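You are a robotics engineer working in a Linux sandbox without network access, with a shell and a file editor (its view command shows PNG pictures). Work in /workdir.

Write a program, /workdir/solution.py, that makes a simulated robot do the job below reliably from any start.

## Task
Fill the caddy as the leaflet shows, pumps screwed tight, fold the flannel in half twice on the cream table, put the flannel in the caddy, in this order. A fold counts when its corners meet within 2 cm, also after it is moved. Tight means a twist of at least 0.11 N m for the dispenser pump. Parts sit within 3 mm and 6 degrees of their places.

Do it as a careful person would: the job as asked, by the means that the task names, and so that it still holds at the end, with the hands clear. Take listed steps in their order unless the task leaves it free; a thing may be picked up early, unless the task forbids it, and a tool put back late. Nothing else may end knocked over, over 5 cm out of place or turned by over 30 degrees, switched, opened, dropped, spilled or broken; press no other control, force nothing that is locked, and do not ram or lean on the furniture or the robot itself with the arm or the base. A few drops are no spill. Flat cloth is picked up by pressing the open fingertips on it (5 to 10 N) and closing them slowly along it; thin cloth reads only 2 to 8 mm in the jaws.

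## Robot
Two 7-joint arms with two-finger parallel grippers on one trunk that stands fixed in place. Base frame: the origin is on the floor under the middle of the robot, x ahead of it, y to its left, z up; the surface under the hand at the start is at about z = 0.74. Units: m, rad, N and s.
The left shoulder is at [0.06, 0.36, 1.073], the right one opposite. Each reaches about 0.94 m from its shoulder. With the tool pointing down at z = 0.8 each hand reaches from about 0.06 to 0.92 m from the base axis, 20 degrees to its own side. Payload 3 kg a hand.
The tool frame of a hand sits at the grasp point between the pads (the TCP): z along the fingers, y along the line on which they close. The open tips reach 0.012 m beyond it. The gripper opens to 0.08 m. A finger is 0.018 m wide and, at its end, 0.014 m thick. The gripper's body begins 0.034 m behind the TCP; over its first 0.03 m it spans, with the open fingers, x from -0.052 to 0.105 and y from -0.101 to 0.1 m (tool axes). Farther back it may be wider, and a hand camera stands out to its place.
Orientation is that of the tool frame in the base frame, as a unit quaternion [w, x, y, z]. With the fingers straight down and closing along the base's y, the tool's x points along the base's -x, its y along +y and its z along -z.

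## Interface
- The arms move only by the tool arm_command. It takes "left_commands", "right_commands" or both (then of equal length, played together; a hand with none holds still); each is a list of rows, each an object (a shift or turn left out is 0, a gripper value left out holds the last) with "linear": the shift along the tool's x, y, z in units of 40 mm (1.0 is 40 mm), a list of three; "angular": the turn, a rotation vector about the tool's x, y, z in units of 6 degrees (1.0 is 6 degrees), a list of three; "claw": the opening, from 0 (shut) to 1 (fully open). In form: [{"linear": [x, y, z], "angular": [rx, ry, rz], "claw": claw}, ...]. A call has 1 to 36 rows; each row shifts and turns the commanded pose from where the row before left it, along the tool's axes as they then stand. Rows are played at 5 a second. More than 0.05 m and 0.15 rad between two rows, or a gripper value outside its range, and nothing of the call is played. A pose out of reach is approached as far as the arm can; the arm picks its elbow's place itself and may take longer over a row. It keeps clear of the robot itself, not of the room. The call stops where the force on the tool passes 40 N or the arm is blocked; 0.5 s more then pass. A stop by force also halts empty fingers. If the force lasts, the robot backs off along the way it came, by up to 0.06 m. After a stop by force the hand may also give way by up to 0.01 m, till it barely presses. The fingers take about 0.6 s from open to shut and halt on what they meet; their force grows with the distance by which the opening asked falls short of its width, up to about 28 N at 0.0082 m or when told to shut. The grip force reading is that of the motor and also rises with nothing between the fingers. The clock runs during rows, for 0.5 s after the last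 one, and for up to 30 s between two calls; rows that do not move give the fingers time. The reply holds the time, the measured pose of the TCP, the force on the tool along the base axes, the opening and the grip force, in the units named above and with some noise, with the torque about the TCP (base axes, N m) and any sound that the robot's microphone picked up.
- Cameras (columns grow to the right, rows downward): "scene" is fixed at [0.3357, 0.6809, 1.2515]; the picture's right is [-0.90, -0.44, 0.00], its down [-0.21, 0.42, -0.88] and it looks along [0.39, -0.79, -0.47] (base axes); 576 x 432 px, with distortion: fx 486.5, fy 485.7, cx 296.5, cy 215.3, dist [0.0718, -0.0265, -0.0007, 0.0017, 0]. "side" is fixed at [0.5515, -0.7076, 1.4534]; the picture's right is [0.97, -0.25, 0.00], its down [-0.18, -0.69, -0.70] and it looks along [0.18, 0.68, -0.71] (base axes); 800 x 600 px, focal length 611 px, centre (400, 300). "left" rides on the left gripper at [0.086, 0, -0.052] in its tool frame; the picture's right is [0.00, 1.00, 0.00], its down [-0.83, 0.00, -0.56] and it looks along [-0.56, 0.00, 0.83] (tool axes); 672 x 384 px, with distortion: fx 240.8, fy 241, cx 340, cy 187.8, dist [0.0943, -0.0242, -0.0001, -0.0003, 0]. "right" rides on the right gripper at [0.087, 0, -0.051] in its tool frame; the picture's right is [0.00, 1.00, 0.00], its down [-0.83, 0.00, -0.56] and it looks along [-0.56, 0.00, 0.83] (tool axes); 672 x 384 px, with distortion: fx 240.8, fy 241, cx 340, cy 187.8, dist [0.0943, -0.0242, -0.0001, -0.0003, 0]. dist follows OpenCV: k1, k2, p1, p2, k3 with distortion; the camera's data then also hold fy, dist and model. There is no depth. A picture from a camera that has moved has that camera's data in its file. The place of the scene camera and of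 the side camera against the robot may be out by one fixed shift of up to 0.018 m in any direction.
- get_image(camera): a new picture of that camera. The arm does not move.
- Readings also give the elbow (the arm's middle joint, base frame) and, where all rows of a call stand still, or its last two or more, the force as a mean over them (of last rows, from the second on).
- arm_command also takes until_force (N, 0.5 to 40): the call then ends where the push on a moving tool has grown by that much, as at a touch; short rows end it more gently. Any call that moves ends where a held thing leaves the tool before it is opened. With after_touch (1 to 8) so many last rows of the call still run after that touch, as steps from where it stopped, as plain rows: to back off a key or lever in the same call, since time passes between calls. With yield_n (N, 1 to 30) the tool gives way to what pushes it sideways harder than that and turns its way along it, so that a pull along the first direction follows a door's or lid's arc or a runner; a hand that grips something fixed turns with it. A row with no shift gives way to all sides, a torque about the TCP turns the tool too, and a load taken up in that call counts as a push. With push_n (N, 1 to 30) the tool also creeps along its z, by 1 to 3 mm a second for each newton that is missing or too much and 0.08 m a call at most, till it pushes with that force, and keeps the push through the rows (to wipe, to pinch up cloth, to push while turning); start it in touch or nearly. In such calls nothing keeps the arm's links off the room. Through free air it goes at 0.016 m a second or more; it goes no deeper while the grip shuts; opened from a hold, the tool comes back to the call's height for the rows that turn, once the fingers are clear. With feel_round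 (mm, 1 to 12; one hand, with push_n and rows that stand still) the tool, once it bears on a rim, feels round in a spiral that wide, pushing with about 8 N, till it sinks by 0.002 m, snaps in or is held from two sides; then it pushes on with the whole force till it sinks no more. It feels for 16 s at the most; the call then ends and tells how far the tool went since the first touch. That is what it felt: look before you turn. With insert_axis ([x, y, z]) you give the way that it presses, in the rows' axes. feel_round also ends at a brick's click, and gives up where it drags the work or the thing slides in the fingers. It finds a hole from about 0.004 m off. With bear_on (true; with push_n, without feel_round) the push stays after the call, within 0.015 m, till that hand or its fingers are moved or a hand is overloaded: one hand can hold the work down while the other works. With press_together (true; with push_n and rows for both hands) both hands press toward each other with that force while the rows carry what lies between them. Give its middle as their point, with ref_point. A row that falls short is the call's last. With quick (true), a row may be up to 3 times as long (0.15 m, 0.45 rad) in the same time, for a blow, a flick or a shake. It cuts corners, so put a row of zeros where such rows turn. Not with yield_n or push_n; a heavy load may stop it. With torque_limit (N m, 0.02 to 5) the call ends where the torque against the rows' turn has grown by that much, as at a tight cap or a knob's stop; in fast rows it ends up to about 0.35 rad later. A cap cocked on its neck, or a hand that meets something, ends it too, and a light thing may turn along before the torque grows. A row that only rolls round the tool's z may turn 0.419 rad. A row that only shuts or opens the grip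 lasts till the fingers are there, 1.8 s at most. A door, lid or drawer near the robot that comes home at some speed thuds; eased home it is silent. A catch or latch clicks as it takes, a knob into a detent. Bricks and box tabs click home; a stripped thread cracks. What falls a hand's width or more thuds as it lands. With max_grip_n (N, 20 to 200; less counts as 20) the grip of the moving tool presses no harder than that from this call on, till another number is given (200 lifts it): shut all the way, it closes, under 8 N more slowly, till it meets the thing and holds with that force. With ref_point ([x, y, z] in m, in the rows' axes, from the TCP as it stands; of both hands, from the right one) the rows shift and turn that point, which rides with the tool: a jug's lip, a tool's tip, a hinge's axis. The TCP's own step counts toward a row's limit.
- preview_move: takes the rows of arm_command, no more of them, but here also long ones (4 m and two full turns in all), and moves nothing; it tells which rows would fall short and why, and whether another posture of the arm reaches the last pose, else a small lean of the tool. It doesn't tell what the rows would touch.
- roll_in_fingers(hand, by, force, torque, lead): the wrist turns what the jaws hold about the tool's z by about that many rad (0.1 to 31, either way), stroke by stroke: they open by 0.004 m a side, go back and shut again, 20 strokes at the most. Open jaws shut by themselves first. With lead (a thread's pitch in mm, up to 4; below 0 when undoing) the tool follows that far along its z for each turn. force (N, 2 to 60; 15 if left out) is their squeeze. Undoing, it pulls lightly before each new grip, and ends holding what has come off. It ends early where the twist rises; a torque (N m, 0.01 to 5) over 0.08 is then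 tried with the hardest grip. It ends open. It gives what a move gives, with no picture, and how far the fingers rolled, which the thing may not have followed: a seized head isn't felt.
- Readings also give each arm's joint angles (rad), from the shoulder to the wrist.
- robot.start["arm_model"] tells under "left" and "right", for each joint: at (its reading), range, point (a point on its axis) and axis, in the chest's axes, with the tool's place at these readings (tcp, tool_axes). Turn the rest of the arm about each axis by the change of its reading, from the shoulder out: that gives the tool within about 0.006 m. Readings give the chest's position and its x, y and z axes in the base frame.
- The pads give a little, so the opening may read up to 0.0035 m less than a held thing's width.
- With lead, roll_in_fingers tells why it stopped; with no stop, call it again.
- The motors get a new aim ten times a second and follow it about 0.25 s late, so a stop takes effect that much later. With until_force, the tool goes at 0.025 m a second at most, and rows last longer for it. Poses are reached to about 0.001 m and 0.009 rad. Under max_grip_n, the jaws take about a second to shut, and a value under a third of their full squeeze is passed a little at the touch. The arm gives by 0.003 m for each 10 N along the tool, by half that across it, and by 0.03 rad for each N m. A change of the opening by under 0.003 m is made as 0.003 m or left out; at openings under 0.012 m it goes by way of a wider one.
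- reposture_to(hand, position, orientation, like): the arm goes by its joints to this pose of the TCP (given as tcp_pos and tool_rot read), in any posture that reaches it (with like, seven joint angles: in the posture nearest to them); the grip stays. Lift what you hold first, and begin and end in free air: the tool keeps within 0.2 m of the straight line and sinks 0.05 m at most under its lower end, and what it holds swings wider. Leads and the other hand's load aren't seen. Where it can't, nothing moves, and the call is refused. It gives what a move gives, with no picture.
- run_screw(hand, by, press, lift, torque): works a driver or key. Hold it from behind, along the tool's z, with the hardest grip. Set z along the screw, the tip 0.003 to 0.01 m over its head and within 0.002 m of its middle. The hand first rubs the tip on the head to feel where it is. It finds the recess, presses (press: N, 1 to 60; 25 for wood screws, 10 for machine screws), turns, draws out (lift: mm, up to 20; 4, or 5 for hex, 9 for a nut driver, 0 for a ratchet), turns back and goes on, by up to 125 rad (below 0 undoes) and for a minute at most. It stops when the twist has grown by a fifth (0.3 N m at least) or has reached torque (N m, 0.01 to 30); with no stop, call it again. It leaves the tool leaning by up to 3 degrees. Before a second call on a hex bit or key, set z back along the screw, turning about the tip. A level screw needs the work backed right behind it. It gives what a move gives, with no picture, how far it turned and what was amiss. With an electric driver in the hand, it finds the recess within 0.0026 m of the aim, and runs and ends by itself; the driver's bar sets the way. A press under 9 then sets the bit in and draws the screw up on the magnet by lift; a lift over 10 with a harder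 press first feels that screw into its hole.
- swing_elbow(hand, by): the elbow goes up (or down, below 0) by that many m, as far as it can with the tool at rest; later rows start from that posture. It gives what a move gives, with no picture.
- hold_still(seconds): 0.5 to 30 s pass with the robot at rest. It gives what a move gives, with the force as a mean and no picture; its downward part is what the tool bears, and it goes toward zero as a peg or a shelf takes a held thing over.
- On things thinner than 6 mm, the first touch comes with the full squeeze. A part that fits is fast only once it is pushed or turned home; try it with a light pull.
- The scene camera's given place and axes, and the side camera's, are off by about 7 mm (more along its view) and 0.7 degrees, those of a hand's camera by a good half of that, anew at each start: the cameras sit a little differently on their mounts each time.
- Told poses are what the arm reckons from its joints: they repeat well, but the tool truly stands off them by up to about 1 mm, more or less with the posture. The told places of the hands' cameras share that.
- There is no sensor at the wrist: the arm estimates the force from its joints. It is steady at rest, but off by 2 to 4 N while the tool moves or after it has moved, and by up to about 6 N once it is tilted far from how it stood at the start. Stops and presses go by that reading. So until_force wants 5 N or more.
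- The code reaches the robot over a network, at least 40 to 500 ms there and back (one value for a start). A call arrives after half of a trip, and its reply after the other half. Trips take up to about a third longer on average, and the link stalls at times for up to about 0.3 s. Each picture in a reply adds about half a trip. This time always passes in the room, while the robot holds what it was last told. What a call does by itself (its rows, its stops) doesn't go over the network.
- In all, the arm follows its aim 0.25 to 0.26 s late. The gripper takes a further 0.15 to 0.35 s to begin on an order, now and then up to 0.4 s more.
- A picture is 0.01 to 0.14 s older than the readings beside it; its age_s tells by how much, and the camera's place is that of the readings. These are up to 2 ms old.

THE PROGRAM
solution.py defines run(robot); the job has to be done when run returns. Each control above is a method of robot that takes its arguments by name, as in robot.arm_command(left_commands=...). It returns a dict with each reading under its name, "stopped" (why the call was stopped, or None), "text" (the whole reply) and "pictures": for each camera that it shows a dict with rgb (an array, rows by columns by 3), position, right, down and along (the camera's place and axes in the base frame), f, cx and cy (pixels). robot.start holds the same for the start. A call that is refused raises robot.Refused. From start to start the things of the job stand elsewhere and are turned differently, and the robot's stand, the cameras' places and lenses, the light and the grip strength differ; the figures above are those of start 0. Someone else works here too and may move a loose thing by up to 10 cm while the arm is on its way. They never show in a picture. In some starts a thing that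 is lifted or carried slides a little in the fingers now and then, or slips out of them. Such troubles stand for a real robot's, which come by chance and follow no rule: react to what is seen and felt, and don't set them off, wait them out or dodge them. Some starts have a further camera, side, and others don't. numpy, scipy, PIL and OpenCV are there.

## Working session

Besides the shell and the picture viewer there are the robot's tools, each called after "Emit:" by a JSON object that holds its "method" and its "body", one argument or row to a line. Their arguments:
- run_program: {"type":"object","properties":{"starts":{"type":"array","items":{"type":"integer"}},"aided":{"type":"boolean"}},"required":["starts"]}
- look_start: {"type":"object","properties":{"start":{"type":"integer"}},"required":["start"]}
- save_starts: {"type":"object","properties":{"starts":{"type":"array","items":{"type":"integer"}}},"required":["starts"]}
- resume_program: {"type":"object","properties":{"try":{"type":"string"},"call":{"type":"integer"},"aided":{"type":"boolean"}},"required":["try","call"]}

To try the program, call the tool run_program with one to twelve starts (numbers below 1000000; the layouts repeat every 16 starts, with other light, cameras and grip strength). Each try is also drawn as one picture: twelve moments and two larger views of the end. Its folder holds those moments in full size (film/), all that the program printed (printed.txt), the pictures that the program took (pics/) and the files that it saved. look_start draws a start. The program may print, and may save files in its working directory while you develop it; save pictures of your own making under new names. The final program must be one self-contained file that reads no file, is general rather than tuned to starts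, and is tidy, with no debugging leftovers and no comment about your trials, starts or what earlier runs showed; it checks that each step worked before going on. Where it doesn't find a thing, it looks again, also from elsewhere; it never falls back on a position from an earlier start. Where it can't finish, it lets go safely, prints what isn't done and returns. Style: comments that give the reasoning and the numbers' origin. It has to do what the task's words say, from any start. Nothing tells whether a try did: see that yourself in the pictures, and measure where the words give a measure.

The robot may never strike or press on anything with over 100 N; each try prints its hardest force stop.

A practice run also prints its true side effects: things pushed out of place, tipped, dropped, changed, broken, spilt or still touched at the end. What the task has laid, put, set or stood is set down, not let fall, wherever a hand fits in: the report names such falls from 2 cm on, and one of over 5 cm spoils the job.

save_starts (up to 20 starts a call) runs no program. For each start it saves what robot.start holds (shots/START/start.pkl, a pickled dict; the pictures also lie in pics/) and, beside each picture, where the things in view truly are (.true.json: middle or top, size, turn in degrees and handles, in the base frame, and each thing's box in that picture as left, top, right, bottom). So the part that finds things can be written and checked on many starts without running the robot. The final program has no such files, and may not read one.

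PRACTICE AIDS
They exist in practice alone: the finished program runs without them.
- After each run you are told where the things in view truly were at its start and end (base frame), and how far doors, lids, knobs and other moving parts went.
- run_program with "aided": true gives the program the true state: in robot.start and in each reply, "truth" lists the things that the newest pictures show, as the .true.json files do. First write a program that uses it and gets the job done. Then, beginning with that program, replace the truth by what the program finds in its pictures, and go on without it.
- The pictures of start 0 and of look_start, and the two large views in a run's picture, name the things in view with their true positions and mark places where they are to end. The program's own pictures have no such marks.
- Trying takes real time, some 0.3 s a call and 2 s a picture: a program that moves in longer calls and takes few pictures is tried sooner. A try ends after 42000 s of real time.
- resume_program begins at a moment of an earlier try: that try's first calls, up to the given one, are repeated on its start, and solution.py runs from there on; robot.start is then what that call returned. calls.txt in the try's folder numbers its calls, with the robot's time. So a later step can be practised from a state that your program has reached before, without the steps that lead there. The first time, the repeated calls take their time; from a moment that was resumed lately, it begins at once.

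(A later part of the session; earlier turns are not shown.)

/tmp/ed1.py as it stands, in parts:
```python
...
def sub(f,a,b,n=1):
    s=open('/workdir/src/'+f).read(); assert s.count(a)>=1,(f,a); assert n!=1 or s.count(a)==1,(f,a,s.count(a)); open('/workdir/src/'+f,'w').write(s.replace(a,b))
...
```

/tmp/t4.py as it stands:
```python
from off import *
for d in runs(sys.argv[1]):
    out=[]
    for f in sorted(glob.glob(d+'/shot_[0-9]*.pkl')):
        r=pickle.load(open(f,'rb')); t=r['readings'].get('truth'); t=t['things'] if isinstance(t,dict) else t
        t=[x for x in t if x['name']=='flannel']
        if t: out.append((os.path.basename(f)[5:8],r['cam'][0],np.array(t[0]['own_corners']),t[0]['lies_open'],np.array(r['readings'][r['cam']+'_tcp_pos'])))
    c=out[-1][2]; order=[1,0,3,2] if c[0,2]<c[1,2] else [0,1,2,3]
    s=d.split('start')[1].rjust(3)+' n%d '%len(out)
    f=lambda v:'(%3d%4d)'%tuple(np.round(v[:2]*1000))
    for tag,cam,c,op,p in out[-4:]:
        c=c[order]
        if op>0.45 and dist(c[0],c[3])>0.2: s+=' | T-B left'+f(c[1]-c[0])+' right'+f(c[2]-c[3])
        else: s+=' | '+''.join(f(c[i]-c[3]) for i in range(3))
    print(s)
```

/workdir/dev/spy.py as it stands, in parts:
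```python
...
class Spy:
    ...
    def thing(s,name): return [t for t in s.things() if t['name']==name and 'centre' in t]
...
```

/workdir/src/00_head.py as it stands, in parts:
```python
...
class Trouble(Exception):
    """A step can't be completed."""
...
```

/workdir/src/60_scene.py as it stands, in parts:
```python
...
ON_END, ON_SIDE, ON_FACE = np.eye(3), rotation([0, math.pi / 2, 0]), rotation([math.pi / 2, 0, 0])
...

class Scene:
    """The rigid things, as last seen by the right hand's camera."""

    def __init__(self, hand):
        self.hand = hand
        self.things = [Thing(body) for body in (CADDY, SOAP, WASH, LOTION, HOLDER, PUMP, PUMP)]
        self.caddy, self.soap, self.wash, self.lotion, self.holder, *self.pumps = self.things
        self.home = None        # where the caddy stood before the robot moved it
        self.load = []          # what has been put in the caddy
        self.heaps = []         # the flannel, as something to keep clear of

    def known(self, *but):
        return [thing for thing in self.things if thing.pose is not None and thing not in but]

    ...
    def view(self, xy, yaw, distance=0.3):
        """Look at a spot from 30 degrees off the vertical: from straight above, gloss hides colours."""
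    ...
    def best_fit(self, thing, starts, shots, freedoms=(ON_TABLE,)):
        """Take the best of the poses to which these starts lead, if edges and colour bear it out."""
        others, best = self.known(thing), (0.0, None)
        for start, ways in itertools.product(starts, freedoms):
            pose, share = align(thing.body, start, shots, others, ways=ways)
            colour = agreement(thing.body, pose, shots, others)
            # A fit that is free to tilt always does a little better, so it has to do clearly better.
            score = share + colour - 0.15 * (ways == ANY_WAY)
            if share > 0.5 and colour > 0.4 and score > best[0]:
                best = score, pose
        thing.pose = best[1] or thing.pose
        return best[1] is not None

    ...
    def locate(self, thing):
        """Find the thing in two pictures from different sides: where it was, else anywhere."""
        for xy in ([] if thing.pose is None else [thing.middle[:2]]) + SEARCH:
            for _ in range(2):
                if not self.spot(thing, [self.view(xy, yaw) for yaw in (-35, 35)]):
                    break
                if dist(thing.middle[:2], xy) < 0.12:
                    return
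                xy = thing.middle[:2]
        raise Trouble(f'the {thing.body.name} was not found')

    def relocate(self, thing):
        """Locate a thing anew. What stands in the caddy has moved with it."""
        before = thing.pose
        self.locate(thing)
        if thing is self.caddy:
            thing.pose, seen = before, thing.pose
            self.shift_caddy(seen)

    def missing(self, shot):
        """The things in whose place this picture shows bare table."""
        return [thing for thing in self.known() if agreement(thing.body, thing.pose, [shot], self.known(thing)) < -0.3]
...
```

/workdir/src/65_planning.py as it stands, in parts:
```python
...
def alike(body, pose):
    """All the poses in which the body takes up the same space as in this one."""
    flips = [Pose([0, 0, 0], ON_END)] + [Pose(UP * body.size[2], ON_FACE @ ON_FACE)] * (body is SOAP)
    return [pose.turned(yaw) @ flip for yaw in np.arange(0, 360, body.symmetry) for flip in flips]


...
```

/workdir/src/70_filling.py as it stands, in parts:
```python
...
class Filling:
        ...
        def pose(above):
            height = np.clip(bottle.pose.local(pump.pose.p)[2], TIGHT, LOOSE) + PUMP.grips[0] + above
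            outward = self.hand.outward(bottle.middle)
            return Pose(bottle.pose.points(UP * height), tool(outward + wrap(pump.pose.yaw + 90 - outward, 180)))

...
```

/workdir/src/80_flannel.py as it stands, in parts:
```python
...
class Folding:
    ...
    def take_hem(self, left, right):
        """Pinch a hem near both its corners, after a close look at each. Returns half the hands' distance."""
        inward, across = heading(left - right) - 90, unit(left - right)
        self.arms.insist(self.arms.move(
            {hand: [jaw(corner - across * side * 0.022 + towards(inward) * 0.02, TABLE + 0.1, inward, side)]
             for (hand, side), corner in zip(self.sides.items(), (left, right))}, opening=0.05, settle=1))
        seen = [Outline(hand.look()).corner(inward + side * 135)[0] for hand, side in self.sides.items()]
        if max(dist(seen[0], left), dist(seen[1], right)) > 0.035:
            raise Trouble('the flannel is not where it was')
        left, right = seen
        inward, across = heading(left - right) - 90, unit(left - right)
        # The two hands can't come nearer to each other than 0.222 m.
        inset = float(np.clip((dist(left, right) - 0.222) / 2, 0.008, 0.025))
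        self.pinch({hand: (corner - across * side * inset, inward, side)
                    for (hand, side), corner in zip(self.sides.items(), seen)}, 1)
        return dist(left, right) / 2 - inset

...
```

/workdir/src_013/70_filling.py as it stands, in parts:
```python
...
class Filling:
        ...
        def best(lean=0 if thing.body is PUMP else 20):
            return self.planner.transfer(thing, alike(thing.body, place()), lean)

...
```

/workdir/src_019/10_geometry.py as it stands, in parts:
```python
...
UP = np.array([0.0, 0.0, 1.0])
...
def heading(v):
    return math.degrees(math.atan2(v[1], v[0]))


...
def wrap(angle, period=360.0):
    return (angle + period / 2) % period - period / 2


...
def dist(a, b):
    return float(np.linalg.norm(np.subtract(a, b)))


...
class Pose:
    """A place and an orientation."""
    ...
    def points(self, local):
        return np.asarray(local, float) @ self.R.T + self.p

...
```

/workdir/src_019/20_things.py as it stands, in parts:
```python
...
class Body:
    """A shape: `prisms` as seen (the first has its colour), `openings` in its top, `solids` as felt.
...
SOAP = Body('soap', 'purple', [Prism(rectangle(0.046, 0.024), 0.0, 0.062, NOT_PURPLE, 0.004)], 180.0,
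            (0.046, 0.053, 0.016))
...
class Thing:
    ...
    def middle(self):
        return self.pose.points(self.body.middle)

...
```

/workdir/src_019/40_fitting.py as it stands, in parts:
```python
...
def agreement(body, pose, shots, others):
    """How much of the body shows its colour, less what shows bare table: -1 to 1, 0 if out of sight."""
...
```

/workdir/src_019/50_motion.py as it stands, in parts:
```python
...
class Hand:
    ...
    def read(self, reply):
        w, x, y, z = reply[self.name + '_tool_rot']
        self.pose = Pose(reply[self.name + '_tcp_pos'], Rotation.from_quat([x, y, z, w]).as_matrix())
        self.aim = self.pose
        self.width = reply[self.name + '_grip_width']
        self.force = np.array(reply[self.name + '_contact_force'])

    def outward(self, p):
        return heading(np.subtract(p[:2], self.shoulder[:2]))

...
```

```bash
cd /workdir; cat src/70_filling.py; cat dev/spy.py dev/r3.py; cat /tmp/ed1.py
```

```text
# ---------------------------------------------------------------------------------------------
# Filling the caddy
# ---------------------------------------------------------------------------------------------
LEAD = 0.003                                      # the thread's pitch
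THREAD = (LOOSE - TIGHT) / LEAD * 2 * math.pi     # rad: three whole turns, so the spout ends as it began
TWIST = 0.16                                      # N m: well over the 0.11 asked for; 0.2 may turn the whole caddy
PAST_SPOUT = 0.07                                 # an opening that clears the spout, whichever way it points
# Where a part lands on a rim, it is tried again so far beside (in the hand's axes).
PROBES = np.array([(0, 0), (0, 0), (2, 0), (-2, 0), (0, 2), (0, -2), (3.5, 0), (-3.5, 0)]) / 1000

Load = collections.namedtuple('Load', 'thing held width origin')


def misfit(thing, place):
    """How far a thing is from a place: (m, degrees)."""
    return (dist(thing.middle, place.points(thing.body.middle)),
            min(thing.pose.angle_to(pose) for pose in alike(thing.body, place)))


class Filling:
    """The leaflet's steps, done by the right hand."""

    def __init__(self, arms, scene):
        self.arms, self.scene, self.hand = arms, scene, scene.hand
        self.planner = Planner(scene)
        self.carried = None       # the Load in the hand
        self.doubts = set()       # things to be located again after a trouble
        self.pockets = {scene.soap: 0.0, scene.wash: -POCKET_Y, scene.lotion: POCKET_Y}

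    def pocket(self, part):
        return self.scene.caddy.pose @ Pose.standing(POCKET_X, self.pockets[part], 0.0, FLOOR)

    def neck(self, bottle, height):
        """A pump's place on a bottle. The leaflet has the spouts toward the caddy's front."""
        return Pose(bottle.pose.points(UP * height), self.scene.caddy.pose.R)

    def check(self, *things):
        """One look: these things must be where they were thought to be, and no other one gone."""
        scene, shot = self.scene, self.hand.look()
        before = [thing.pose for thing in things]
        gone = [thing for thing, pose in zip(things, before)
                if not scene.confirm(thing, [shot]) or misfit(thing, pose)[0] > 0.008]
        for thing, pose in zip(things, before) if gone else ():
            thing.pose = pose
        gone += [thing for thing in scene.missing(shot) if not self.carried or thing is not self.carried.thing]
        if gone:
            self.doubts.update(gone)
            raise Trouble(f'the {gone[0].body.name} is not where it was')
        return shot

    def descend(self, pose, force):
        """Go down slowly, stopping at a touch. One stop may be the force estimate's own noise."""
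        for _ in range(2):
            if self.hand.move(pose, speed=0.025, settle=1, until_force=force):
                return True
            if self.hand.pose.p[2] - pose.p[2] < 0.008:
                break
        return False

    def grasp(self, thing, held, opening, width):
        """Close the fingers on a thing so that it has the pose `held` in the hand."""
        hand = self.hand
        hand.travel((thing.pose @ held.inverse()).shifted(UP * HOVER), opening)
        self.check(thing)
        self.doubts.add(thing)
        pose = thing.pose @ held.inverse()
        if not self.descend(pose, 8):
            self.doubts.update(self.scene.loose())
            raise Trouble(f'the hand met something on its way to the {thing.body.name}')
        hand.grip(0.0)
        if abs(hand.width - width) > 0.0045:
            hand.grip(opening)
            raise Trouble(f'the fingers missed the {thing.body.name}')
        # The pads centre the thing and square it; the hand's own small miss stays in the other two axes.
        return held.shifted(hand.pose.local(pose.p) * [1, 0, 1])

    def follow(self, arrived=True):
        """After a move with something in the hand: is it still there, and where is it now?"""
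        thing = self.carried.thing
        thing.pose = self.hand.pose @ self.carried.held
        if self.hand.width < self.carried.width - 0.007 or 'left the tool' in (self.arms.stopped or ''):
            self.release(resting(thing.body, thing.pose.R, thing.middle[:2], TABLE))
            self.doubts.update(self.scene.loose())
            raise Trouble(f'the {thing.body.name} slipped out of the fingers')
        self.arms.insist(arrived)

    def refit_in_hand(self, shot, any_way):
        """Follow a slide in the fingers. One picture can't well tell sinking from other shifts, so
        only sinking is looked for unless `any_way`; under 2.5 mm is within the fit's own error."""
        thing, held = self.carried[:2]
        fits = []
        for frame, ways, bonus in [(None, (2,), 0.2)] + [(self.hand.pose, IN_JAWS, 0.0)] * any_way:
            for sunk in (0.0, 0.006, 0.012):
                pose, share = align(thing.body, thing.pose.shifted(-UP * sunk), [shot], self.scene.known(thing),
                                    frame, ways, reaches=(10, 6, 4, 2.5))
                fits += [(share + bonus - 5 * sunk, pose)] * (share > 0.45)
        pose = max(fits, key=lambda fit: fit[0], default=(0, thing.pose))[1]
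        if np.abs(pose.points(thing.body.corners) - thing.pose.points(thing.body.corners)).max() > 0.0025:
            seen = self.hand.pose.inverse() @ pose
            self.carried = self.carried._replace(held=seen.shifted([0.0, held.p[1] - seen.p[1], 0.0]))
            self.follow()

    def move_to(self, thing, plan, place, bases, depth):
        """Carry a thing to place(), which depends on the things `bases`, and lower it `depth` into there."""
        hand = self.hand
        variant = place().inverse() @ plan.goal
        self.carried = Load(thing, self.grasp(thing, plan.held, plan.opening, plan.width), plan.width, thing.pose)

        def hand_pose(above):
            return (place() @ variant @ self.carried.held.inverse()).shifted(UP * above)

        route = self.planner.carry(thing, self.carried.held, hand.pose, hand_pose(depth + 0.014))
        self.follow(hand.move(route[0], speed=0.08))
        self.follow(hand.move(*route[1:], speed=0.14, turn=6, settle=2))
        for count, probe in enumerate(PROBES):
            self.refit_in_hand(self.check(*bases), any_way=count > 0)
            aside = at(towards(hand.pose.yaw) * probe[0] + towards(hand.pose.yaw + 90) * probe[1], 0.0)
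            self.follow(hand.move(hand_pose(depth + 0.01).shifted(aside), speed=0.04, turn=3, settle=1))
            self.descend(hand_pose(-0.005).shifted(aside), 6)
            self.follow()
            if hand.pose.p[2] - hand_pose(0.0).p[2] < 0.009:
                return
            self.follow(hand.move(hand_pose(depth + 0.014), speed=0.06, settle=2))
        raise Trouble(f'the {thing.body.name} does not go into its place')

    def release(self, pose):
        """Let go of the load, which is taken to stand at this pose."""
        self.hand.grip(self.carried.width + 0.01)
        self.carried.thing.pose, self.carried = pose, None

    def set_back(self):
        """Stand what is in the hand, if anything, where it came from."""
        if self.carried:
            thing, held, _, origin = self.carried
            pose = origin @ held.inverse()
            try:
                self.hand.move(*self.planner.carry(thing, held, self.hand.pose, pose.shifted(UP * 0.012)), speed=0.08)
                self.descend(pose.shifted(-UP * 0.004), 6)
            finally:
                self.release(origin)

    def recover(self):
        self.set_back()
        for thing in sorted(self.doubts, key=self.scene.things.index):
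            self.scene.relocate(thing)
            self.doubts.remove(thing)

    def slide(self, grip, poses):
        """Slide the caddy over the table by one of its walls. Tells whether it was then seen at the end."""
        scene, hand = self.scene, self.hand
        self.grasp(scene.caddy, grip.inverse(), WALL_OPENING, 0.007)
        hand.move(*[(pose @ grip).raised_to(hand.pose.p[2]) for pose in poses], speed=0.07, turn=3, settle=1)
        reached = hand.pose @ grip.inverse()
        scene.shift_caddy(Pose.standing(*reached.xy, reached.yaw))
        hand.grip(WALL_OPENING)
        self.recover()
        return dist(scene.caddy.pose.p, poses[-1].p) < 0.008 and scene.caddy.pose.angle_to(poses[-1]) < 4

    def bring_within_reach(self, part, works):
        """Slide the caddy to where works() holds and this part's pocket is in upright reach; if it
        can be, the pockets that take pumps too. Tells whether there was such a place."""
        scene, start = self.scene, self.scene.caddy.pose

        def beyond(pose):
            return np.array([max(dist(pose.points([POCKET_X, y, 0.0])[:2], self.hand.shoulder[:2]) - UPRIGHT_REACH, 0.0)
                             for y in (self.pockets[part], -POCKET_Y, POCKET_Y)])

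        def penalty(pose):
            over = beyond(pose)
            return over @ [20, 3, 3] + NEW_GRIP * over.any() if over[0] < 0.6 * beyond(start)[0] else math.inf

        for legs in itertools.islice(SlideSearch(scene).routes(penalty), 12 if beyond(start)[0] else 0):
            scene.shift_caddy(legs[-1][1][-1])
            good = works()
            scene.shift_caddy(start)
            if good:
                all(self.slide(*leg) for leg in legs)
                return True
        return False

    def drag(self, thing):
        """Draw a fallen thing out from where the fingers can't get round it. Tells whether there was a way."""
        stroke = None if thing.upright else self.planner.drag(thing)
        if stroke:
            self.hand.travel(stroke[0].shifted(UP * HOVER), 0.0)
            self.check(thing)
            self.doubts.update((self.scene.caddy, thing))
            self.descend(stroke[0].shifted(-UP * 0.008), 6)
            self.hand.move(stroke[1].raised_to(self.hand.pose.p[2]), speed=0.04, push_n=7)
            self.recover()
        return stroke is not None

    def set_aside(self, thing):
        """Move a loose part to a free spot, where it can be taken from any side, or at least toward that."""
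        plan = self.planner.set_aside(thing)
        if plan:
            self.move_to(thing, plan, lambda: plan.goal, [], 0.0)
            self.release(plan.goal)
            self.recover()
        return plan is not None or self.drag(thing)

    def plan(self, thing, place, part):
        """A way to bring a thing to place(), which is over the pocket of `part`, with the fingers
        nearly upright; for that the caddy is brought nearer. Failing that the fingers lean more, or
        the thing itself or its neighbours are set aside. A pump taken so is gripped anew on its bottle."""
        def upright():
            return thing.upright and self.planner.transfer(thing, alike(thing.body, place()), 20 * (thing.body is not PUMP))

        def leaning():
            if thing.body is PUMP:
                return self.planner.transfer(thing, [place().turned(yaw) for yaw in range(0, 360, 30)], 60)
            return self.planner.transfer(thing, alike(thing.body, place()), 40)

        movable = sorted((other for other in self.scene.loose() if other in self.pockets or not other.upright),
                         key=lambda other: dist(other.middle, thing.middle))
        for _ in range(8):
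            plan = upright()
            if not plan and (self.bring_within_reach(part, upright) or self.bring_within_reach(part, leaning)):
                continue
            plan = plan or leaning()
            if plan:
                return plan
            moved = next(filter(self.set_aside, movable), None)
            if moved is None:
                break
            movable = [other for other in movable if other is not moved or not other.upright]
        raise Trouble(f'the {thing.body.name} cannot be taken where it is')

    def look_over(self, thing, place, *bases):
        """Lift the hand off a thing, and tell how far that is from place()."""
        self.hand.travel(self.hand.overhead(self.hand.pose))
        self.check(*bases, thing)
        return misfit(thing, place())

    def put_in(self, part):
        def place():
            return self.pocket(part)

        for _ in range(3):
            if not part.upright:
                self.set_aside(part)
        off, turned = misfit(part, place())
        if off > 0.004 or turned > 8:
            self.move_to(part, self.plan(part, place, part), place, [self.scene.caddy], RIM - FLOOR)
            self.release(place())
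            off, turned = self.look_over(part, place, self.scene.caddy)
        # The pocket's play is within the 3 mm and 6 degrees allowed; the rest is the look's own error.
        if off > 0.004 or turned > 8:
            raise Trouble(f'the {part.body.name} does not sit in its pocket')
        self.scene.load.append(part)
        self.doubts.clear()

    def screw(self, by, **options):
        """Roll the pump so far (rad), or till it is tight or off; one call lasts a minute at most.
        Returns how far that was, and whether the twist ended it."""
        rolled = 0.0
        for _ in range(3):
            reply = self.arms.call('roll_in_fingers', hand=self.hand.name, by=math.copysign(abs(by) - rolled, by),
                                   force=15, lead=math.copysign(LEAD * 1000, by), **options)
            rolled += abs(reply['fingers rolled'])
            if self.arms.stopped or rolled > abs(by) - 0.5:
                break
        self.hand.grip(PAST_SPOUT)
        return rolled, 'twist' in (reply.get('stopped') or '')

    def straddle(self, pump, bottle):
        """Bring the open fingers round the collar of a pump that is on its bottle, square on the neck.
        It isn't lifted again, since its thread may have caught; the first strokes centre it."""
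        def pose(above):
            height = np.clip(bottle.pose.local(pump.pose.p)[2], TIGHT, LOOSE) + PUMP.grips[0] + above
            outward = self.hand.outward(bottle.middle)
            return Pose(bottle.pose.points(UP * height), tool(outward + wrap(pump.pose.yaw + 90 - outward, 180)))

        for _ in range(3):
            if not self.hand.reaches(pose(HOVER)):
                self.bring_within_reach(bottle, lambda: True)
        self.hand.travel(pose(HOVER), PAST_SPOUT)
        self.check(self.scene.caddy, bottle)
        if not self.descend(pose(0.0), 8):
            self.doubts.update((self.scene.caddy, pump))
            raise Trouble('the hand met something on its way to the pump')

    def seen_down(self, pump, bottle):
        """Lift the hand and look whether the pump has run down its thread; None if that can't be told."""
        self.hand.travel(self.hand.overhead(self.hand.pose))
        shot = retried(lambda: self.check(self.scene.caddy, bottle), self.recover, 2)
        starts = [self.neck(bottle, height).turned(yaw) for height in (TIGHT, LOOSE) for yaw in range(0, 360, 30)]
        if not self.scene.best_fit(pump, starts, [shot], [ON_THREAD]):
            return None
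        return bottle.pose.local(pump.pose.p)[2] < (TIGHT + LOOSE) / 2

    def fit_pump(self, bottle):
        scene, hand = self.scene, self.hand
        pump = min((pump for pump in scene.pumps if pump not in scene.load),
                   key=lambda pump: (pump.pose.R[2, 2] < 0.9, dist(pump.middle, bottle.middle)))

        def place():
            return self.neck(bottle, LOOSE)

        if misfit(pump, place())[0] > 0.02:
            self.move_to(pump, self.plan(pump, place, bottle), place, [scene.caddy, bottle], TUBE)
            # The wrist rolls about its own axis, so it must stand square on the neck.
            if dist(hand.pose.p, place().points(UP * PUMP.grips[0])) > 0.0025 or tilt_of(hand.pose) > 2:
                self.release(Pose(place().p, pump.pose.R))
        if not self.carried:
            self.straddle(pump, bottle)
        self.carried = None
        rolled, tight = self.screw(THREAD + 9, torque=TWIST)
        pump.pose = self.neck(bottle, TIGHT if tight else LOOSE)
        down = self.seen_down(pump, bottle)
        if not tight:
            raise Trouble('the pump did not come tight')
        if not (down or rolled > THREAD - 3):
            self.straddle(pump, bottle)
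            self.screw(-THREAD)
            pump.pose = place()
            raise Trouble('the pump stuck on its thread')
        scene.load.append(pump)
        self.doubts.clear()

    def park(self, pockets, most_y, weight):
        """Slide the caddy till these pockets lie to the right of most_y, unless it stands well enough.
        If it can be, it stays well within the 5 cm and 30 degrees allowed, with its tray in upright reach."""
        home = self.scene.home

        def penalty(pose):
            intrusion = max(pose.points([POCKET_X, y, 0.0])[1] for y in pockets) - most_y
            beyond = dist(pose.points([TRAY_X, 0.0, 0.0])[:2], self.hand.shoulder[:2]) - UPRIGHT_REACH
            off, turned = dist(pose.p, home.p), pose.angle_to(home)
            return (np.maximum([intrusion, beyond, off - 0.03], 0.0) @ [weight, 12, 10]
                    + 3 * off + turned / 150 + (off > 0.04 or turned > 18))

        for _ in range(4):
            if all(self.slide(*leg) for leg in next(SlideSearch(self.scene).routes(penalty))):
                break

    def make_room(self):
        """The flannel's right corners come to y = 0. The hand there needs 0.13 m beside them, a bottle 0.035 m."""
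        self.park((-POCKET_Y, POCKET_Y), -0.165, 300)

    def put_back(self):
        """The folded flannel is taken farther left, and only the near bottle can be in the way of that."""
        self.park((-POCKET_Y,), -0.11, 15)
        caddy, home = self.scene.caddy.pose, self.scene.home
        if dist(caddy.p, home.p) > 0.048 or caddy.angle_to(home) > 28:
            print('The caddy could not be slid all the way back.')


# ---- dev harness: logs calls, saves pictures, keeps truth
import pickle, time, traceback
_log=open('log.txt','w')
np.set_printoptions(precision=4,suppress=True,linewidth=200)
def log(*a,**k): print(*a,file=_log,flush=True,**k)
class Spy:
    def __init__(s,robot):
        s.r=robot; s.start=robot.start; s.Refused=robot.Refused; s.last=dict(robot.start); s.truth=robot.start.get('truth'); s.n=0; s.tag=None; s.k=0; s.calls=open('rows.txt','w')
    def __getattr__(s,name):
        f=getattr(s.r,name)
        def g(**kw):
            s.k+=1
            try: rep=f(**kw)
            except s.Refused as e: log('REFUSED',name,str(e)[:200]); raise
            s.last.update({k:v for k,v in rep.items() if k!='pictures'})
            if rep.get('truth'): s.truth=rep['truth']
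            if name=='get_image':
                cam=kw['camera']; d=dict(rep['pictures'][cam]); d['readings']={k:v for k,v in s.last.items() if k not in('text','arm_model','pictures')}; d['cam']=cam
                d['rgb']=np.asarray(d['rgb']).astype(np.uint8); s.n+=1
                tag=s.tag or '%03d'%s.n; s.tag=None
                pickle.dump(d,open(f'shot_{tag}.pkl','wb')); log(f'#{s.k} shot',tag,cam)
            elif name!='preview_move':
                l=s.last; ex=[x for x in rep['text'].split('\n') if x and not x.startswith(('left_','right_','chest','time','truth','stops so far')) and 'joints allow' not in x]
                hs=[h for h in('left','right') if h+'_commands' in kw or kw.get('hand')==h]
                print(f"#{s.k} t={l['time']:.1f} {name[:4]}",*[f"{h[0]}{len(kw.get(h+'_commands',[]))} p={l[h+'_tcp_pos']} F={l[h+'_contact_force']} w={l[h+'_grip_width']} g={l[h+'_gripper_force']} j={l[h+'_joint angles']}" for h in hs],' '.join(ex)[:300],file=s.calls,flush=True)
                if ex: log(f"#{s.k} t={l['time']:.1f}",' '.join(ex)[:170])
            return rep
        return g
    def things(s):
        t=s.truth or []
        return t['things'] if isinstance(t,dict) and 'things' in t else t
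    def thing(s,name): return [t for t in s.things() if t['name']==name and 'centre' in t]
    def cloth(s,tag=''):
        t=s.thing('flannel')
        if t:
            if tag: log(tag,'cloth',t[0]['own_corners'],'open',t[0]['lies_open'],'top',t[0]['top_z'],f"#{s.k} t={s.last['time']}")
            return np.array(t[0]['own_corners'])
def start_number():
    import os
    try: return int(os.getcwd().split('start')[-1].split('_')[0])
    except ValueError: return 0
# ---- instrumented full run
NAMES={'caddy':'caddy','soap':'soap bar','hand wash':'hand wash bottle','hand lotion':'hand lotion bottle','pump holder':'pump holder','pump':'dispenser pump'}
def err(thing,pose=None):
    pose=pose or thing.pose; b=thing.body
    if pose is None: return b.name+' None'
    c=pose.points([0,-0.007,-0.0095] if b is PUMP else [0,0,b.corners[:,2].max()/2]); ts=S.thing(NAMES[b.name])
    if not ts: return b.name+' at %s y%.0f'%(c.round(3),pose.yaw)
    t=min(ts,key=lambda t:dist(t['centre'],c)); e=(c-np.array(t['centre']))*1000
    return '%s e=%.1f,%.1f,%.1f y%.1f tilt %s/%.1f'%(b.name,*e,wrap(pose.yaw-t['yaw'],b.symmetry),t.get('tilt'),math.degrees(math.acos(min(1,pose.R[2,2]))))
def now(): return '#%d t=%.0f'%(S.k,S.last['time'])
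def spy_on(cls,name,after,before=None):
    f=getattr(cls,name)
    def g(self,*a,**k):
        if before: before(self,*a,**k)
        try: r=f(self,*a,**k)
        except Trouble as e:
            if not getattr(e,'told',0): log('  !',name,e,now()); e.told=1
            raise
        after(self,r,*a,**k); return r
    g.__name__=name; setattr(cls,name,g)
def gaps(c): return np.round(sorted(np.linalg.norm((c[i]-c[j])[:2])*1000 for i in range(4) for j in range(i))).astype(int).tolist()
SUMMARY=[]
def cloth_note(tag,o=None):
    c=S.cloth(tag)
    log(tag,now(),'gaps',c is not None and gaps(c),o and ('sides',o.sides,'area %.4f'%o.area,'folds',folds_in(o),o.middle)); return c
def instrument():
    f0=align
    def al(body,pose,shots,others=(),frame=None,ways=ON_TABLE,**k):
        p,q=f0(body,pose,shots,others,frame,ways,**k); al.all.append(round(q,2))
        if 'mount' in k: log('  mount q%.2f'%q,k['mount'])
        return p,q
    al.all=[]; globals()['align']=al
    spy_on(Scene,'best_fit',lambda s,r,t,st,sh,*a: log('  fit',r,sorted(al.all)[-3:],t.pose is not None and ('a%.2f '%agreement(t.body,t.pose,sh,s.known(t))+err(t))),lambda *a:al.all.clear())
    spy_on(Scene,'survey',lambda s,r: log('survey',*[err(t) for t in s.things],now(),sep='\n  '))
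    spy_on(Scene,'calibrate_by_caddy',lambda s,r,h: pickle.dump({'right':s.hand.mount,'left':h.mount},open('mounts.pkl','wb')))
    spy_on(Filling,'refit_in_hand',lambda s,r,sh,any_way: log('  jaws',al.all,s.was,'->',err(s.carried.thing)),lambda s,sh,any_way:(al.all.clear(),setattr(s,'was',err(s.carried.thing))))
    spy_on(Filling,'move_to',lambda s,r,t,*a: log('moved',t.body.name,now()),lambda s,t,r,*a: log('move',t.body.name,'cost %.0f w %.3f op %.3f pick'%(r.cost,r.width,r.opening),(t.pose@r.held.inverse()).p,round(s.hand.twist(t.pose@r.held.inverse())),round(tilt_of(t.pose@r.held.inverse())),'put',round(s.hand.twist(r.goal@r.held.inverse())),round(tilt_of(r.goal@r.held.inverse())),now()))
    spy_on(Filling,'slide',lambda s,r,g,P: log('slid',r,'grip',g.p,round(g.yaw),round(tilt_of(g)),'miss',(s.scene.caddy.pose.xy-P[-1].xy).round(3),round(s.scene.caddy.pose.yaw-P[-1].yaw),'to',P[-1].xy,round(P[-1].yaw),now()))
    spy_on(Filling,'descend',lambda s,r,p,f: log('  descend',r,'dz %.1f'%(1000*(s.hand.pose.p[2]-p.p[2])),'w',s.hand.width,s.hand.force,now()))
    spy_on(Filling,'screw',lambda s,r,*a,**k: log('screw',r,s.hand.pose.p,now()))
    for n in('put_in','fit_pump','make_room','put_back','recover'): spy_on(Filling,n,lambda s,r,*a,n=n: log('DONE',n,*[x.body.name for x in a],now()))
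    spy_on(Filling,'seen_down',lambda s,r,p,b: log('pump end',r,err(p),err(b),'spout %.0f'%wrap(p.pose.yaw-s.scene.caddy.pose.yaw),[t for t in S.thing('dispenser pump') if dist(t['centre'],p.middle)<0.04]))
    spy_on(Filling,'drag',lambda s,r,t: log('dragged',r,t.body.name,now()))
    spy_on(Filling,'straddle',lambda s,r,p,b: log('straddled',now()))
    spy_on(Folding,'overview',lambda s,r: cloth_note('over%d'%s.folds,r))
    for n in('drag_out','spread','first_fold','second_fold','lay_in_tray','put_down'): spy_on(Folding,n,lambda s,r,*a,n=n: log('DONE',n,now()))
    spy_on(Folding,'pinch',lambda s,r,sp,l: log('  pinched',l,[h.width for h in sp],now()))
    spy_on(Folding,'check_in_tray',lambda s,r: SUMMARY.append((lambda c:c is not None and gaps(c)[-1])(cloth_note('end'))))
    def lc(*a,f=lower_corner): r=f(*a); log('  lower corner',r); S.cloth('  '); return r
    globals()['lower_corner']=lc
_run=run
def run(robot):
    global S,CARRY_AT
    S=Spy(robot); t0=time.time(); instrument(); k=start_number()
    CARRY_AT=[0.045,0.058,0.07][k%3]; log('CARRY_AT',CARRY_AT)
    try: _run(S)
    except Exception as e: log(traceback.format_exc()); print('EXC',str(e)[:80])
    print(SUMMARY,round(time.time()-t0),S.last['time'])
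import re
def sub(f,a,b,n=1):
    s=open('/workdir/src/'+f).read(); assert s.count(a)>=1,(f,a); assert n!=1 or s.count(a)==1,(f,a,s.count(a)); open('/workdir/src/'+f,'w').write(s.replace(a,b))
def cut(f,a,b,new):
    s=open('/workdir/src/'+f).read(); i=s.index(a); j=s.index(b,i) if b else len(s); open('/workdir/src/'+f,'w').write(s[:i]+new+s[j:])
```

```bash
cd /workdir; ls runs | sed 's/_start.*//' | uniq -c | tr '\n' ' '; echo; cat /tmp/t2.py; ./py /tmp/t2.py 018; ./py /tmp/t2.py 020; ls dev
```

```text
      1 002       1 003       4 004       8 005       8 006      12 007      12 008      12 009      12 010      12 011       2 012       2 013       1 014       2 015       1 016      12 017      12 018       1 019      12 020 
from off import *
import re
def frame(o,c):
    m=c[:,:2].mean(0)-o.middle; a=o.yaw+90*round((heading(m)+135-o.yaw)/90); return a
def rel(c,a):
    q=(c[:,:2]-c[3,:2])@yawed(a)[:2,:2]*1000; return ' |'.join('%4d%4d'%tuple(np.round(q[i])) for i in (0,1,2))
for b in sys.argv[1:]:
  for d in runs(b):
    L=open(d+'/log.txt').read()
    g=lambda t:(lambda m:np.array(eval(m[-1])) if m else None)(re.findall(r'^'+t+r' cloth (\[\[.*\]\])',L,re.M))
    a,e=g('fold2' if b=='011' else 'over2'),g('end')
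    if a is None or e is None: continue
    m=pickle.load(open(d+'/mounts.pkl','rb')); f=max(glob.glob(d+'/shot_*.pkl'),key=os.path.getmtime) if b!='011' else d+'/shot_end.pkl'
    if not os.path.exists(f): print([os.path.basename(x) for x in glob.glob(d+'/shot_*')][-12:]); break
    s=load(f); s.remount(m[s.raw['cam']]); o=Outline(s,0.025); an=frame(o,e)
    if a[0,2]<a[1,2]: a=a[[1,0,3,2]]; e=e[[1,0,3,2]]
    print(d[14:].rjust(3),re.findall('CARRY_AT (.*)',L),rel(a,0),' -> ',rel(e,an),' z',np.round((e[:,2]-e[3,2])*1000)[:3],round(an))
020_start112 ['0.058']    3  -4 |   8 -20 |   5 -11  ->    -9   4 |   6 -18 |   2  -7  z [16. 12.  5.] 4
020_start114 ['0.045']    1  -1 |   4 -17 |   2  -8  ->    -2   1 |   6 -17 |   3 -10  z [18.  9.  3.] -27
020_start115 ['0.058']    1  -4 |   3 -13 |   7 -12  ->    -9  -1 |  -5  -9 |   4 -12  z [17.  8.  4.] -3
020_start120 ['0.045']    2   1 |   5 -15 |   2 -10  ->    -3   4 |   3 -12 |   4  -9  z [18.  8.  3.] -19
020_start121 ['0.058']    2  -6 |   5 -23 |   4  -9  ->     6  -1 |   7 -19 |   6  -8  z [21.  7.  3.] 21
020_start122 ['0.07']    2  -3 |   6 -19 |   5 -11  ->     6  -4 |   7 -23 |   4 -11  z [21. 14.  5.] -1
020_start123 ['0.045']    0   1 |   4 -15 |   4  -9  ->   -11  12 |   2  -8 |   5  -4  z [17.  9.  3.] -16
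cal.py
cam.py
e1.py
e10.py
e11.py
e12.py
e13.py
e2.py
e3.py
e4.py
e5.py
e6.py
e7.py
e8.py
e9.py
fake.py
lib0.py
mont.py
mounts.pkl
off.py
plan.py
pumpfit.py
r1.py
r2.py
r3.py
shrink.py
sim.py
simcloth.py
simfall.py
spy.py
tab.py
top.py
tops.py
```

```bash
cd /workdir; ./py /tmp/t4.py 018; cat dev/e13.py | head -70; tail -3 runs/011_start0/printed.txt; ls runs/011_start0 runs/020_start112 | head -30
```

```text
  0 n23  | T-B left( -7 -14) right(  6 -11) | T-B left( -7 -14) right(  6 -11) | ( 15  66)(  4  16)(  5 -12) | (  0  -7)( -6 -19)(  5 -13)
  4 n23  | T-B left( -4 -13) right(  6 -11) | T-B left( -4 -13) right(  6 -11) | ( 20  76)(  3  29)(  6 -12) | (  3   0)(  1 -11)(  5 -11)
  5 n23  | T-B left( -5 -12) right(  2 -10) | T-B left( -5 -12) right(  2 -10) | ( 13  68)(  1  30)(  2 -10) | (  3   2)(  0 -11)(  2 -10)
 16 n23  | T-B left( -5 -13) right(  6 -12) | T-B left( -5 -13) right(  6 -12) | ( 19  65)(  4  26)(  6 -13) | (  2  -4)(  0 -13)(  5 -12)
 20 n23  | T-B left( -6 -17) right(  5 -10) | T-B left( -6 -17) right(  5 -10) | ( 15  70)(  2  28)(  5 -11) | (  3  -1)(  0 -11)(  3 -11)
 21 n23  | T-B left( -4 -16) right(  5 -13) | T-B left( -4 -16) right(  5 -13) | ( 14  67)(  2  29)(  5 -12) | (  2  -3)( -1 -11)(  4 -13)
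 32 n23  | T-B left( -4 -16) right(  4 -12) | T-B left( -4 -16) right(  4 -12) | ( 18  69)(  3  33)(  4 -11) | (  1  -3)( -2 -13)(  3 -12)
 36 n23  | T-B left( -3 -12) right(  5 -12) | T-B left( -3 -12) right(  5 -12) | ( 20  74)(  3  30)(  5 -13) | (  1   0)(  1 -11)(  4 -12)
 37 n23  | T-B left( -5 -19) right( 10 -14) | T-B left( -5 -19) right( 10 -14) | ( 19  60)(  8  24)( 10 -14) | (  3  -7)(  3 -14)(  8 -14)
 48 n23  | T-B left( -5 -17) right(  8 -13) | T-B left( -5 -17) right(  8 -13) | ( 16  67)(  5  21)(  8 -12) | (  3  -4)(  0 -12)(  7 -13)
 52 n23  | T-B left( -3 -16) right(  9 -14) | T-B left( -3 -16) right(  9 -14) | ( 20  70)(  7  29)(  9 -14) | ( -1  -4)(  0 -15)(  7 -14)
 53 n23  | T-B left( -5 -20) right( 10 -12) | T-B left( -5 -20) right( 10 -12) | ( 23  44)( 16  27)( 10 -12) | ( 15   7)(  1  -8)(  9 -13)
# ---- carry trials from a resumed folded state
MOUNTS={32:{'right': [-0.00414, 0.00159, -0.00414, -0.00306, 0.0012, 0.00397], 'left': [0.0003, -0.0001, -0.00955, 0.00346, -0.00384, -0.00511]},
20:{'right': [-0.00053, -0.00399, 0.00198, -0.00737, 0.00127, 0.00364], 'left': [-8e-05, 0.00032, 0.00327, -0.00875, -0.0123, 0.00317]},
4:{'right': [0.00363, -0.00032, -0.00228, -0.00293, 0.00378, -5e-05], 'left': [-0.00147, -0.00273, 0.00108, -0.0027, 0.01164, 0.0031]}}
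def top(A,F,o,yaw,tag,u=0.07,v=0.07,turn=0,op=0.08,push=14,z0=0.757,side=-1,shut=0.0,rows=10):
    R=A.right; corner=o.points[o.farthest(yaw-135)]; p=corner+towards(yaw)*u+towards(yaw+90)*v
    pose=jaw(p,z0+TIP,yaw+turn,side); R.travel(pose.raised_to(0.82),op); R.move(pose,speed=0.05,settle=1)
    A.call('arm_command',right_commands=[{}]*6,push_n=push); log('  pressed',R.force,R.pose.p[2]-TIP); zp=R.pose.p[2]
    A.call('arm_command',right_commands=[{'claw':w/WIDE,'linear':[0.005*(-1)**k,0,0]} for k,w in enumerate(list(np.linspace(op,0.02,rows+1)[1:])+[0,0,0])],push_n=push)
    log('  shut',R.force,R.pose.p[2]-TIP,R.width,A.stopped); look(R,tag+'s'); S.cloth('  shut')
    R.move(R.pose.shifted(UP*0.03),speed=0.06,settle=1); look(R,tag+'p'); log('  pinched',R.width,S.thing('flannel')[0])
    end=p+np.array([0.68,0.07])-o.middle; off=o.middle-p; far=end+off*1.6
    R.move(R.pose.raised_to(0.92),Pose(at(far+[0,-0.03],0.92),pose.R),Pose(at(far,0.9),pose.R),speed=0.13,settle=2); look(R,tag+'h'); log('  hanging',R.width,R.pose.p,S.thing('flannel')[0])
    R.move(Pose(at(far,0.82+np.linalg.norm(off)),pose.R),Pose(at(end,0.79),pose.R),Pose(at(end,zp+0.004),pose.R),speed=0.06,settle=1,pressing=True); look(R,tag+'l'); S.cloth('  laid')
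    ws=np.linspace(R.width,WIDE,9)[1:]
    A.play({R:[R.aim.shifted(UP*0.0003*(k%2)) for k in range(10)]},[*ws,None,None],pressing=True); look(R,tag+'o'); S.cloth('  opened')
    R.move(R.aim.shifted(UP*0.06),speed=0.08)
def run(robot):
    import os
    globals()['S']=Spy(robot); st=dict(robot.start)
    if 'arm_model' not in st: st['arm_model']={h:{'point':[[0,0,0],[0.06,s*0.36,0]]} for h,s in(('left',1),('right',-1))}; S.start=st
    A=Arms(S); sc=Scene(A.right); F=Folding(A,sc); t0=time.time(); k=start_number(); batch=int(os.path.basename(os.getcwd())[:3])
    for h in A.hands: h.mount[:]=MOUNTS[k][h.name]
    F.folds=2; F.last_y=0.07; fn,kw=PLAN[batch]; log(batch,fn.__name__,kw)
    try:
        o,yaw,g=state(F,'fold')
        try: fn(A,F,o,yaw,'t0',**kw)
        except Trouble as e: log('  !',e); F.put_down()
        state(F,'t0_x')
    except Exception as e: log(traceback.format_exc()); print('EXC',str(e)[:80])
    print(round(time.time()-t0),time.strftime('%X'))
0 [11, 14] 17 24 1423 159.6
runs/011_start0:
calls.txt
film.png
log.txt
mounts.pkl
printed.txt
rows.txt
shot_002.pkl
shot_003.pkl
shot_004.pkl
shot_005.pkl
shot_006.pkl
shot_007.pkl
shot_a0hl.pkl
shot_a0hr.pkl
shot_a0pl.pkl
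shot_a0pr.pkl
shot_arc2.pkl
shot_b0dl.pkl
shot_b0dr.pkl
shot_b0sl.pkl
shot_b0sr.pkl
shot_bhl.pkl
shot_bhr.pkl
shot_bpl.pkl
shot_bpr.pkl
shot_brought.pkl
shot_c0dl.pkl
shot_c0sl.pkl
shot_chl.pkl
```

```bash
cd /workdir; rm -rf src_020; cp -r src src_020; cat > /tmp/e.py <<'EOF'
exec(open('/tmp/ed1.py').read())
sub('60_scene.py','''            if share > 0.5 and colour > 0.4 and score > best[0]:
''','''            # Gloss may hide most of the colour of a thing whose edges show just where it is known to be.
            expected = thing.pose is not None and dist(thing.middle, pose.points(thing.body.middle)) < 0.008
            if (share > 0.5 and colour > 0.4 or expected and share > 0.75 and colour > 0.0) and score > best[0]:
''')
sub('60_scene.py','''                if dist(thing.middle[:2], xy) < 0.12:
                    return
                xy = thing.middle[:2]
        raise Trouble(f'the {thing.body.name} was not found')
''','''                if dist(thing.middle[:2], xy) < 0.12:
                    if thing in (self.wash, self.lotion) and not thing.upright:
                        self.find_neck(thing)
                    return
                xy = thing.middle[:2]
        raise Trouble(f'the {thing.body.name} was not found')

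    def find_neck(self, bottle):
        """A lying bottle's edges fit both ways round; a look across it shows which end has the neck."""
        body, xy = bottle.body, bottle.middle[:2]
        shot = self.view(xy, wrap(heading(bottle.pose.R[:, 2]) + 90 - self.hand.outward(xy), 180))
        neck = Body('neck', body.colour, body.prisms[1:])
        bottle.pose = max(bottle.pose, bottle.pose @ upside_down(body),
                          key=lambda pose: agreement(neck, pose, [shot], self.known(bottle)))
''')
sub('60_scene.py','''

class Scene:''','''

def upside_down(body):
    return Pose(UP * body.size[2], ON_FACE @ ON_FACE)


class Scene:''')
sub('65_planning.py',"[Pose(UP * body.size[2], ON_FACE @ ON_FACE)] * (body is SOAP)","[upside_down(body)] * (body is SOAP)")
sub('80_flannel.py','''        if max(dist(seen[0], left), dist(seen[1], right)) > 0.035:
''','''        if max(dist(seen[0], left), dist(seen[1], right)) > 0.06 or not 0.2 < dist(*seen) < 0.3:
''')
EOF
python3 /tmp/e.py; cat dev/r2.py | head -40; cat dev/off.py; grep -n "def state" -A8 dev/e12.py dev/e11.py | head -30
```

```text
def show(tag,r):
    S.get_image(camera='right'); p=min(S.thing('dispenser pump'),key=lambda t:dist(t['centre'][:2],r['right_tcp_pos'][:2]))
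    log(tag,r['time'],r['right_tcp_pos'],r['right_contact_force'],r['right_moment'],r['right_grip_width'],r['right_joint angles'],p['centre'],p['yaw'],p['tilt'],r.get('fingers rolled'),r.get('strokes'),r.get('stopped'))
def run(robot):
    global S
    S=Spy(robot); show('start',robot.start)
    for k in range(9):
        r=S.roll_in_fingers(hand='right',by=2.6 if k<8 else 12,force=15,torque=0.2,lead=3); show(k,r)
        if r.get('stopped'): log(r['text']); break
import sys,glob,pickle,os,time; sys.path.insert(0,'/workdir/dev')
for f in sorted(glob.glob('/workdir/src/[0-9]*.py')): exec(compile(open(f).read(),f,'exec'))
from mont import mont
np.set_printoptions(precision=2,suppress=True,linewidth=200)
def load(f,mount=np.zeros(6)):
    d=pickle.load(open(f,'rb')); r=d['readings']; h=d['cam']; q=r[h+'_tool_rot']
    s=Shot(d,Pose(r[h+'_tcp_pos'],Rotation.from_quat(list(q[1:])+[q[0]]).as_matrix()),r[h+'_grip_width'],mount); s.raw=d; return s
def runs(n): return sorted(glob.glob(f'/workdir/runs/{n}_start*'),key=lambda d:int(d.split('start')[1]))
def bgr(s): return s.rgb[:,:,::-1].astype(np.uint8).copy()
COL={'wood':(0,128,255),'pink':(180,105,255),'purple':(160,0,128),'blue':(255,0,0),'green':(0,200,0),'black':(0,0,0),'cream':(255,255,255)}
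def seg(s):
    im=np.full(s.size+(3,),128,np.uint8)
    for k,c in COL.items(): im[s.mask(k)]=c
    im[s.fingers]=bgr(s)[s.fingers]; return im
def save(ims,cols,w,labels=None): cv2.imwrite('/workdir/v/a.png',mont(ims,cols,w,labels))
MOUNTS=pickle.load(open('/workdir/dev/mounts.pkl','rb')) if os.path.exists('/workdir/dev/mounts.pkl') else {}
def cload(f):
    k=int(f.split('_start')[1].split('/')[0]); s=load(f)
    if k in MOUNTS: s.remount(MOUNTS[k][s.raw['cam']])
    return s
def draw(s,fits,scale=3,crop=None,pad=25,others=()):
    im=cv2.resize(bgr(s),None,fx=scale,fy=scale,interpolation=cv2.INTER_CUBIC); U=[]
    for body,pose in fits:
        loc,n,ch=edge_points(s,body,pose,others); uv=s.project(pose.points(loc)); U.append(s.project(pose.points(body.corners)))
        for u in uv: cv2.circle(im,tuple(np.round(((u+0.5)*scale-0.5)*4).astype(int)),4,(0,0,255),-1,cv2.LINE_AA,2)
    if crop:
        U=np.vstack(U); c=(U.min(0)+U.max(0))/2; r=np.ptp(U,axis=0).max()/2+pad; r=min(r,190); c=np.clip(c,r,np.array(s.size[::-1])-r)
        im=im[int((c[1]-r)*scale):int((c[1]+r)*scale),int((c[0]-r)*scale):int((c[0]+r)*scale)]
    return im
dev/e12.py:6:def state(F,tag):
dev/e12.py-7-    global ORDER
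dev/e12.py-8-    S.tag=tag; o=F.overview(); c=S.cloth()
dev/e12.py-9-    if ORDER is None: ORDER=[1,0,3,2] if c[0,2]<c[1,2] else [0,1,2,3]
dev/e12.py-10-    c=c[ORDER]; m=c[:,:2].mean(0)-o.middle; a=o.yaw+90*round((heading(m)+135-o.yaw)/90)
dev/e12.py-11-    q=(c[:,:2]-c[3,:2])@yawed(a)[:2,:2]*1000
dev/e12.py-12-    log('STATE',tag,np.round(q[:3]).astype(int).tolist(),'z',np.round((c[:3,2]-c[3,2])*1000).astype(int).tolist(),'gap',gaps(c)[-1],'yaw %.0f'%wrap(a),'sides',o.sides.round(3),o.middle.round(3),'t',S.last['time'])
dev/e12.py-13-    F.left.move(REST['left'])
dev/e12.py-14-    return o,wrap(a),gaps(c)[-1]
```

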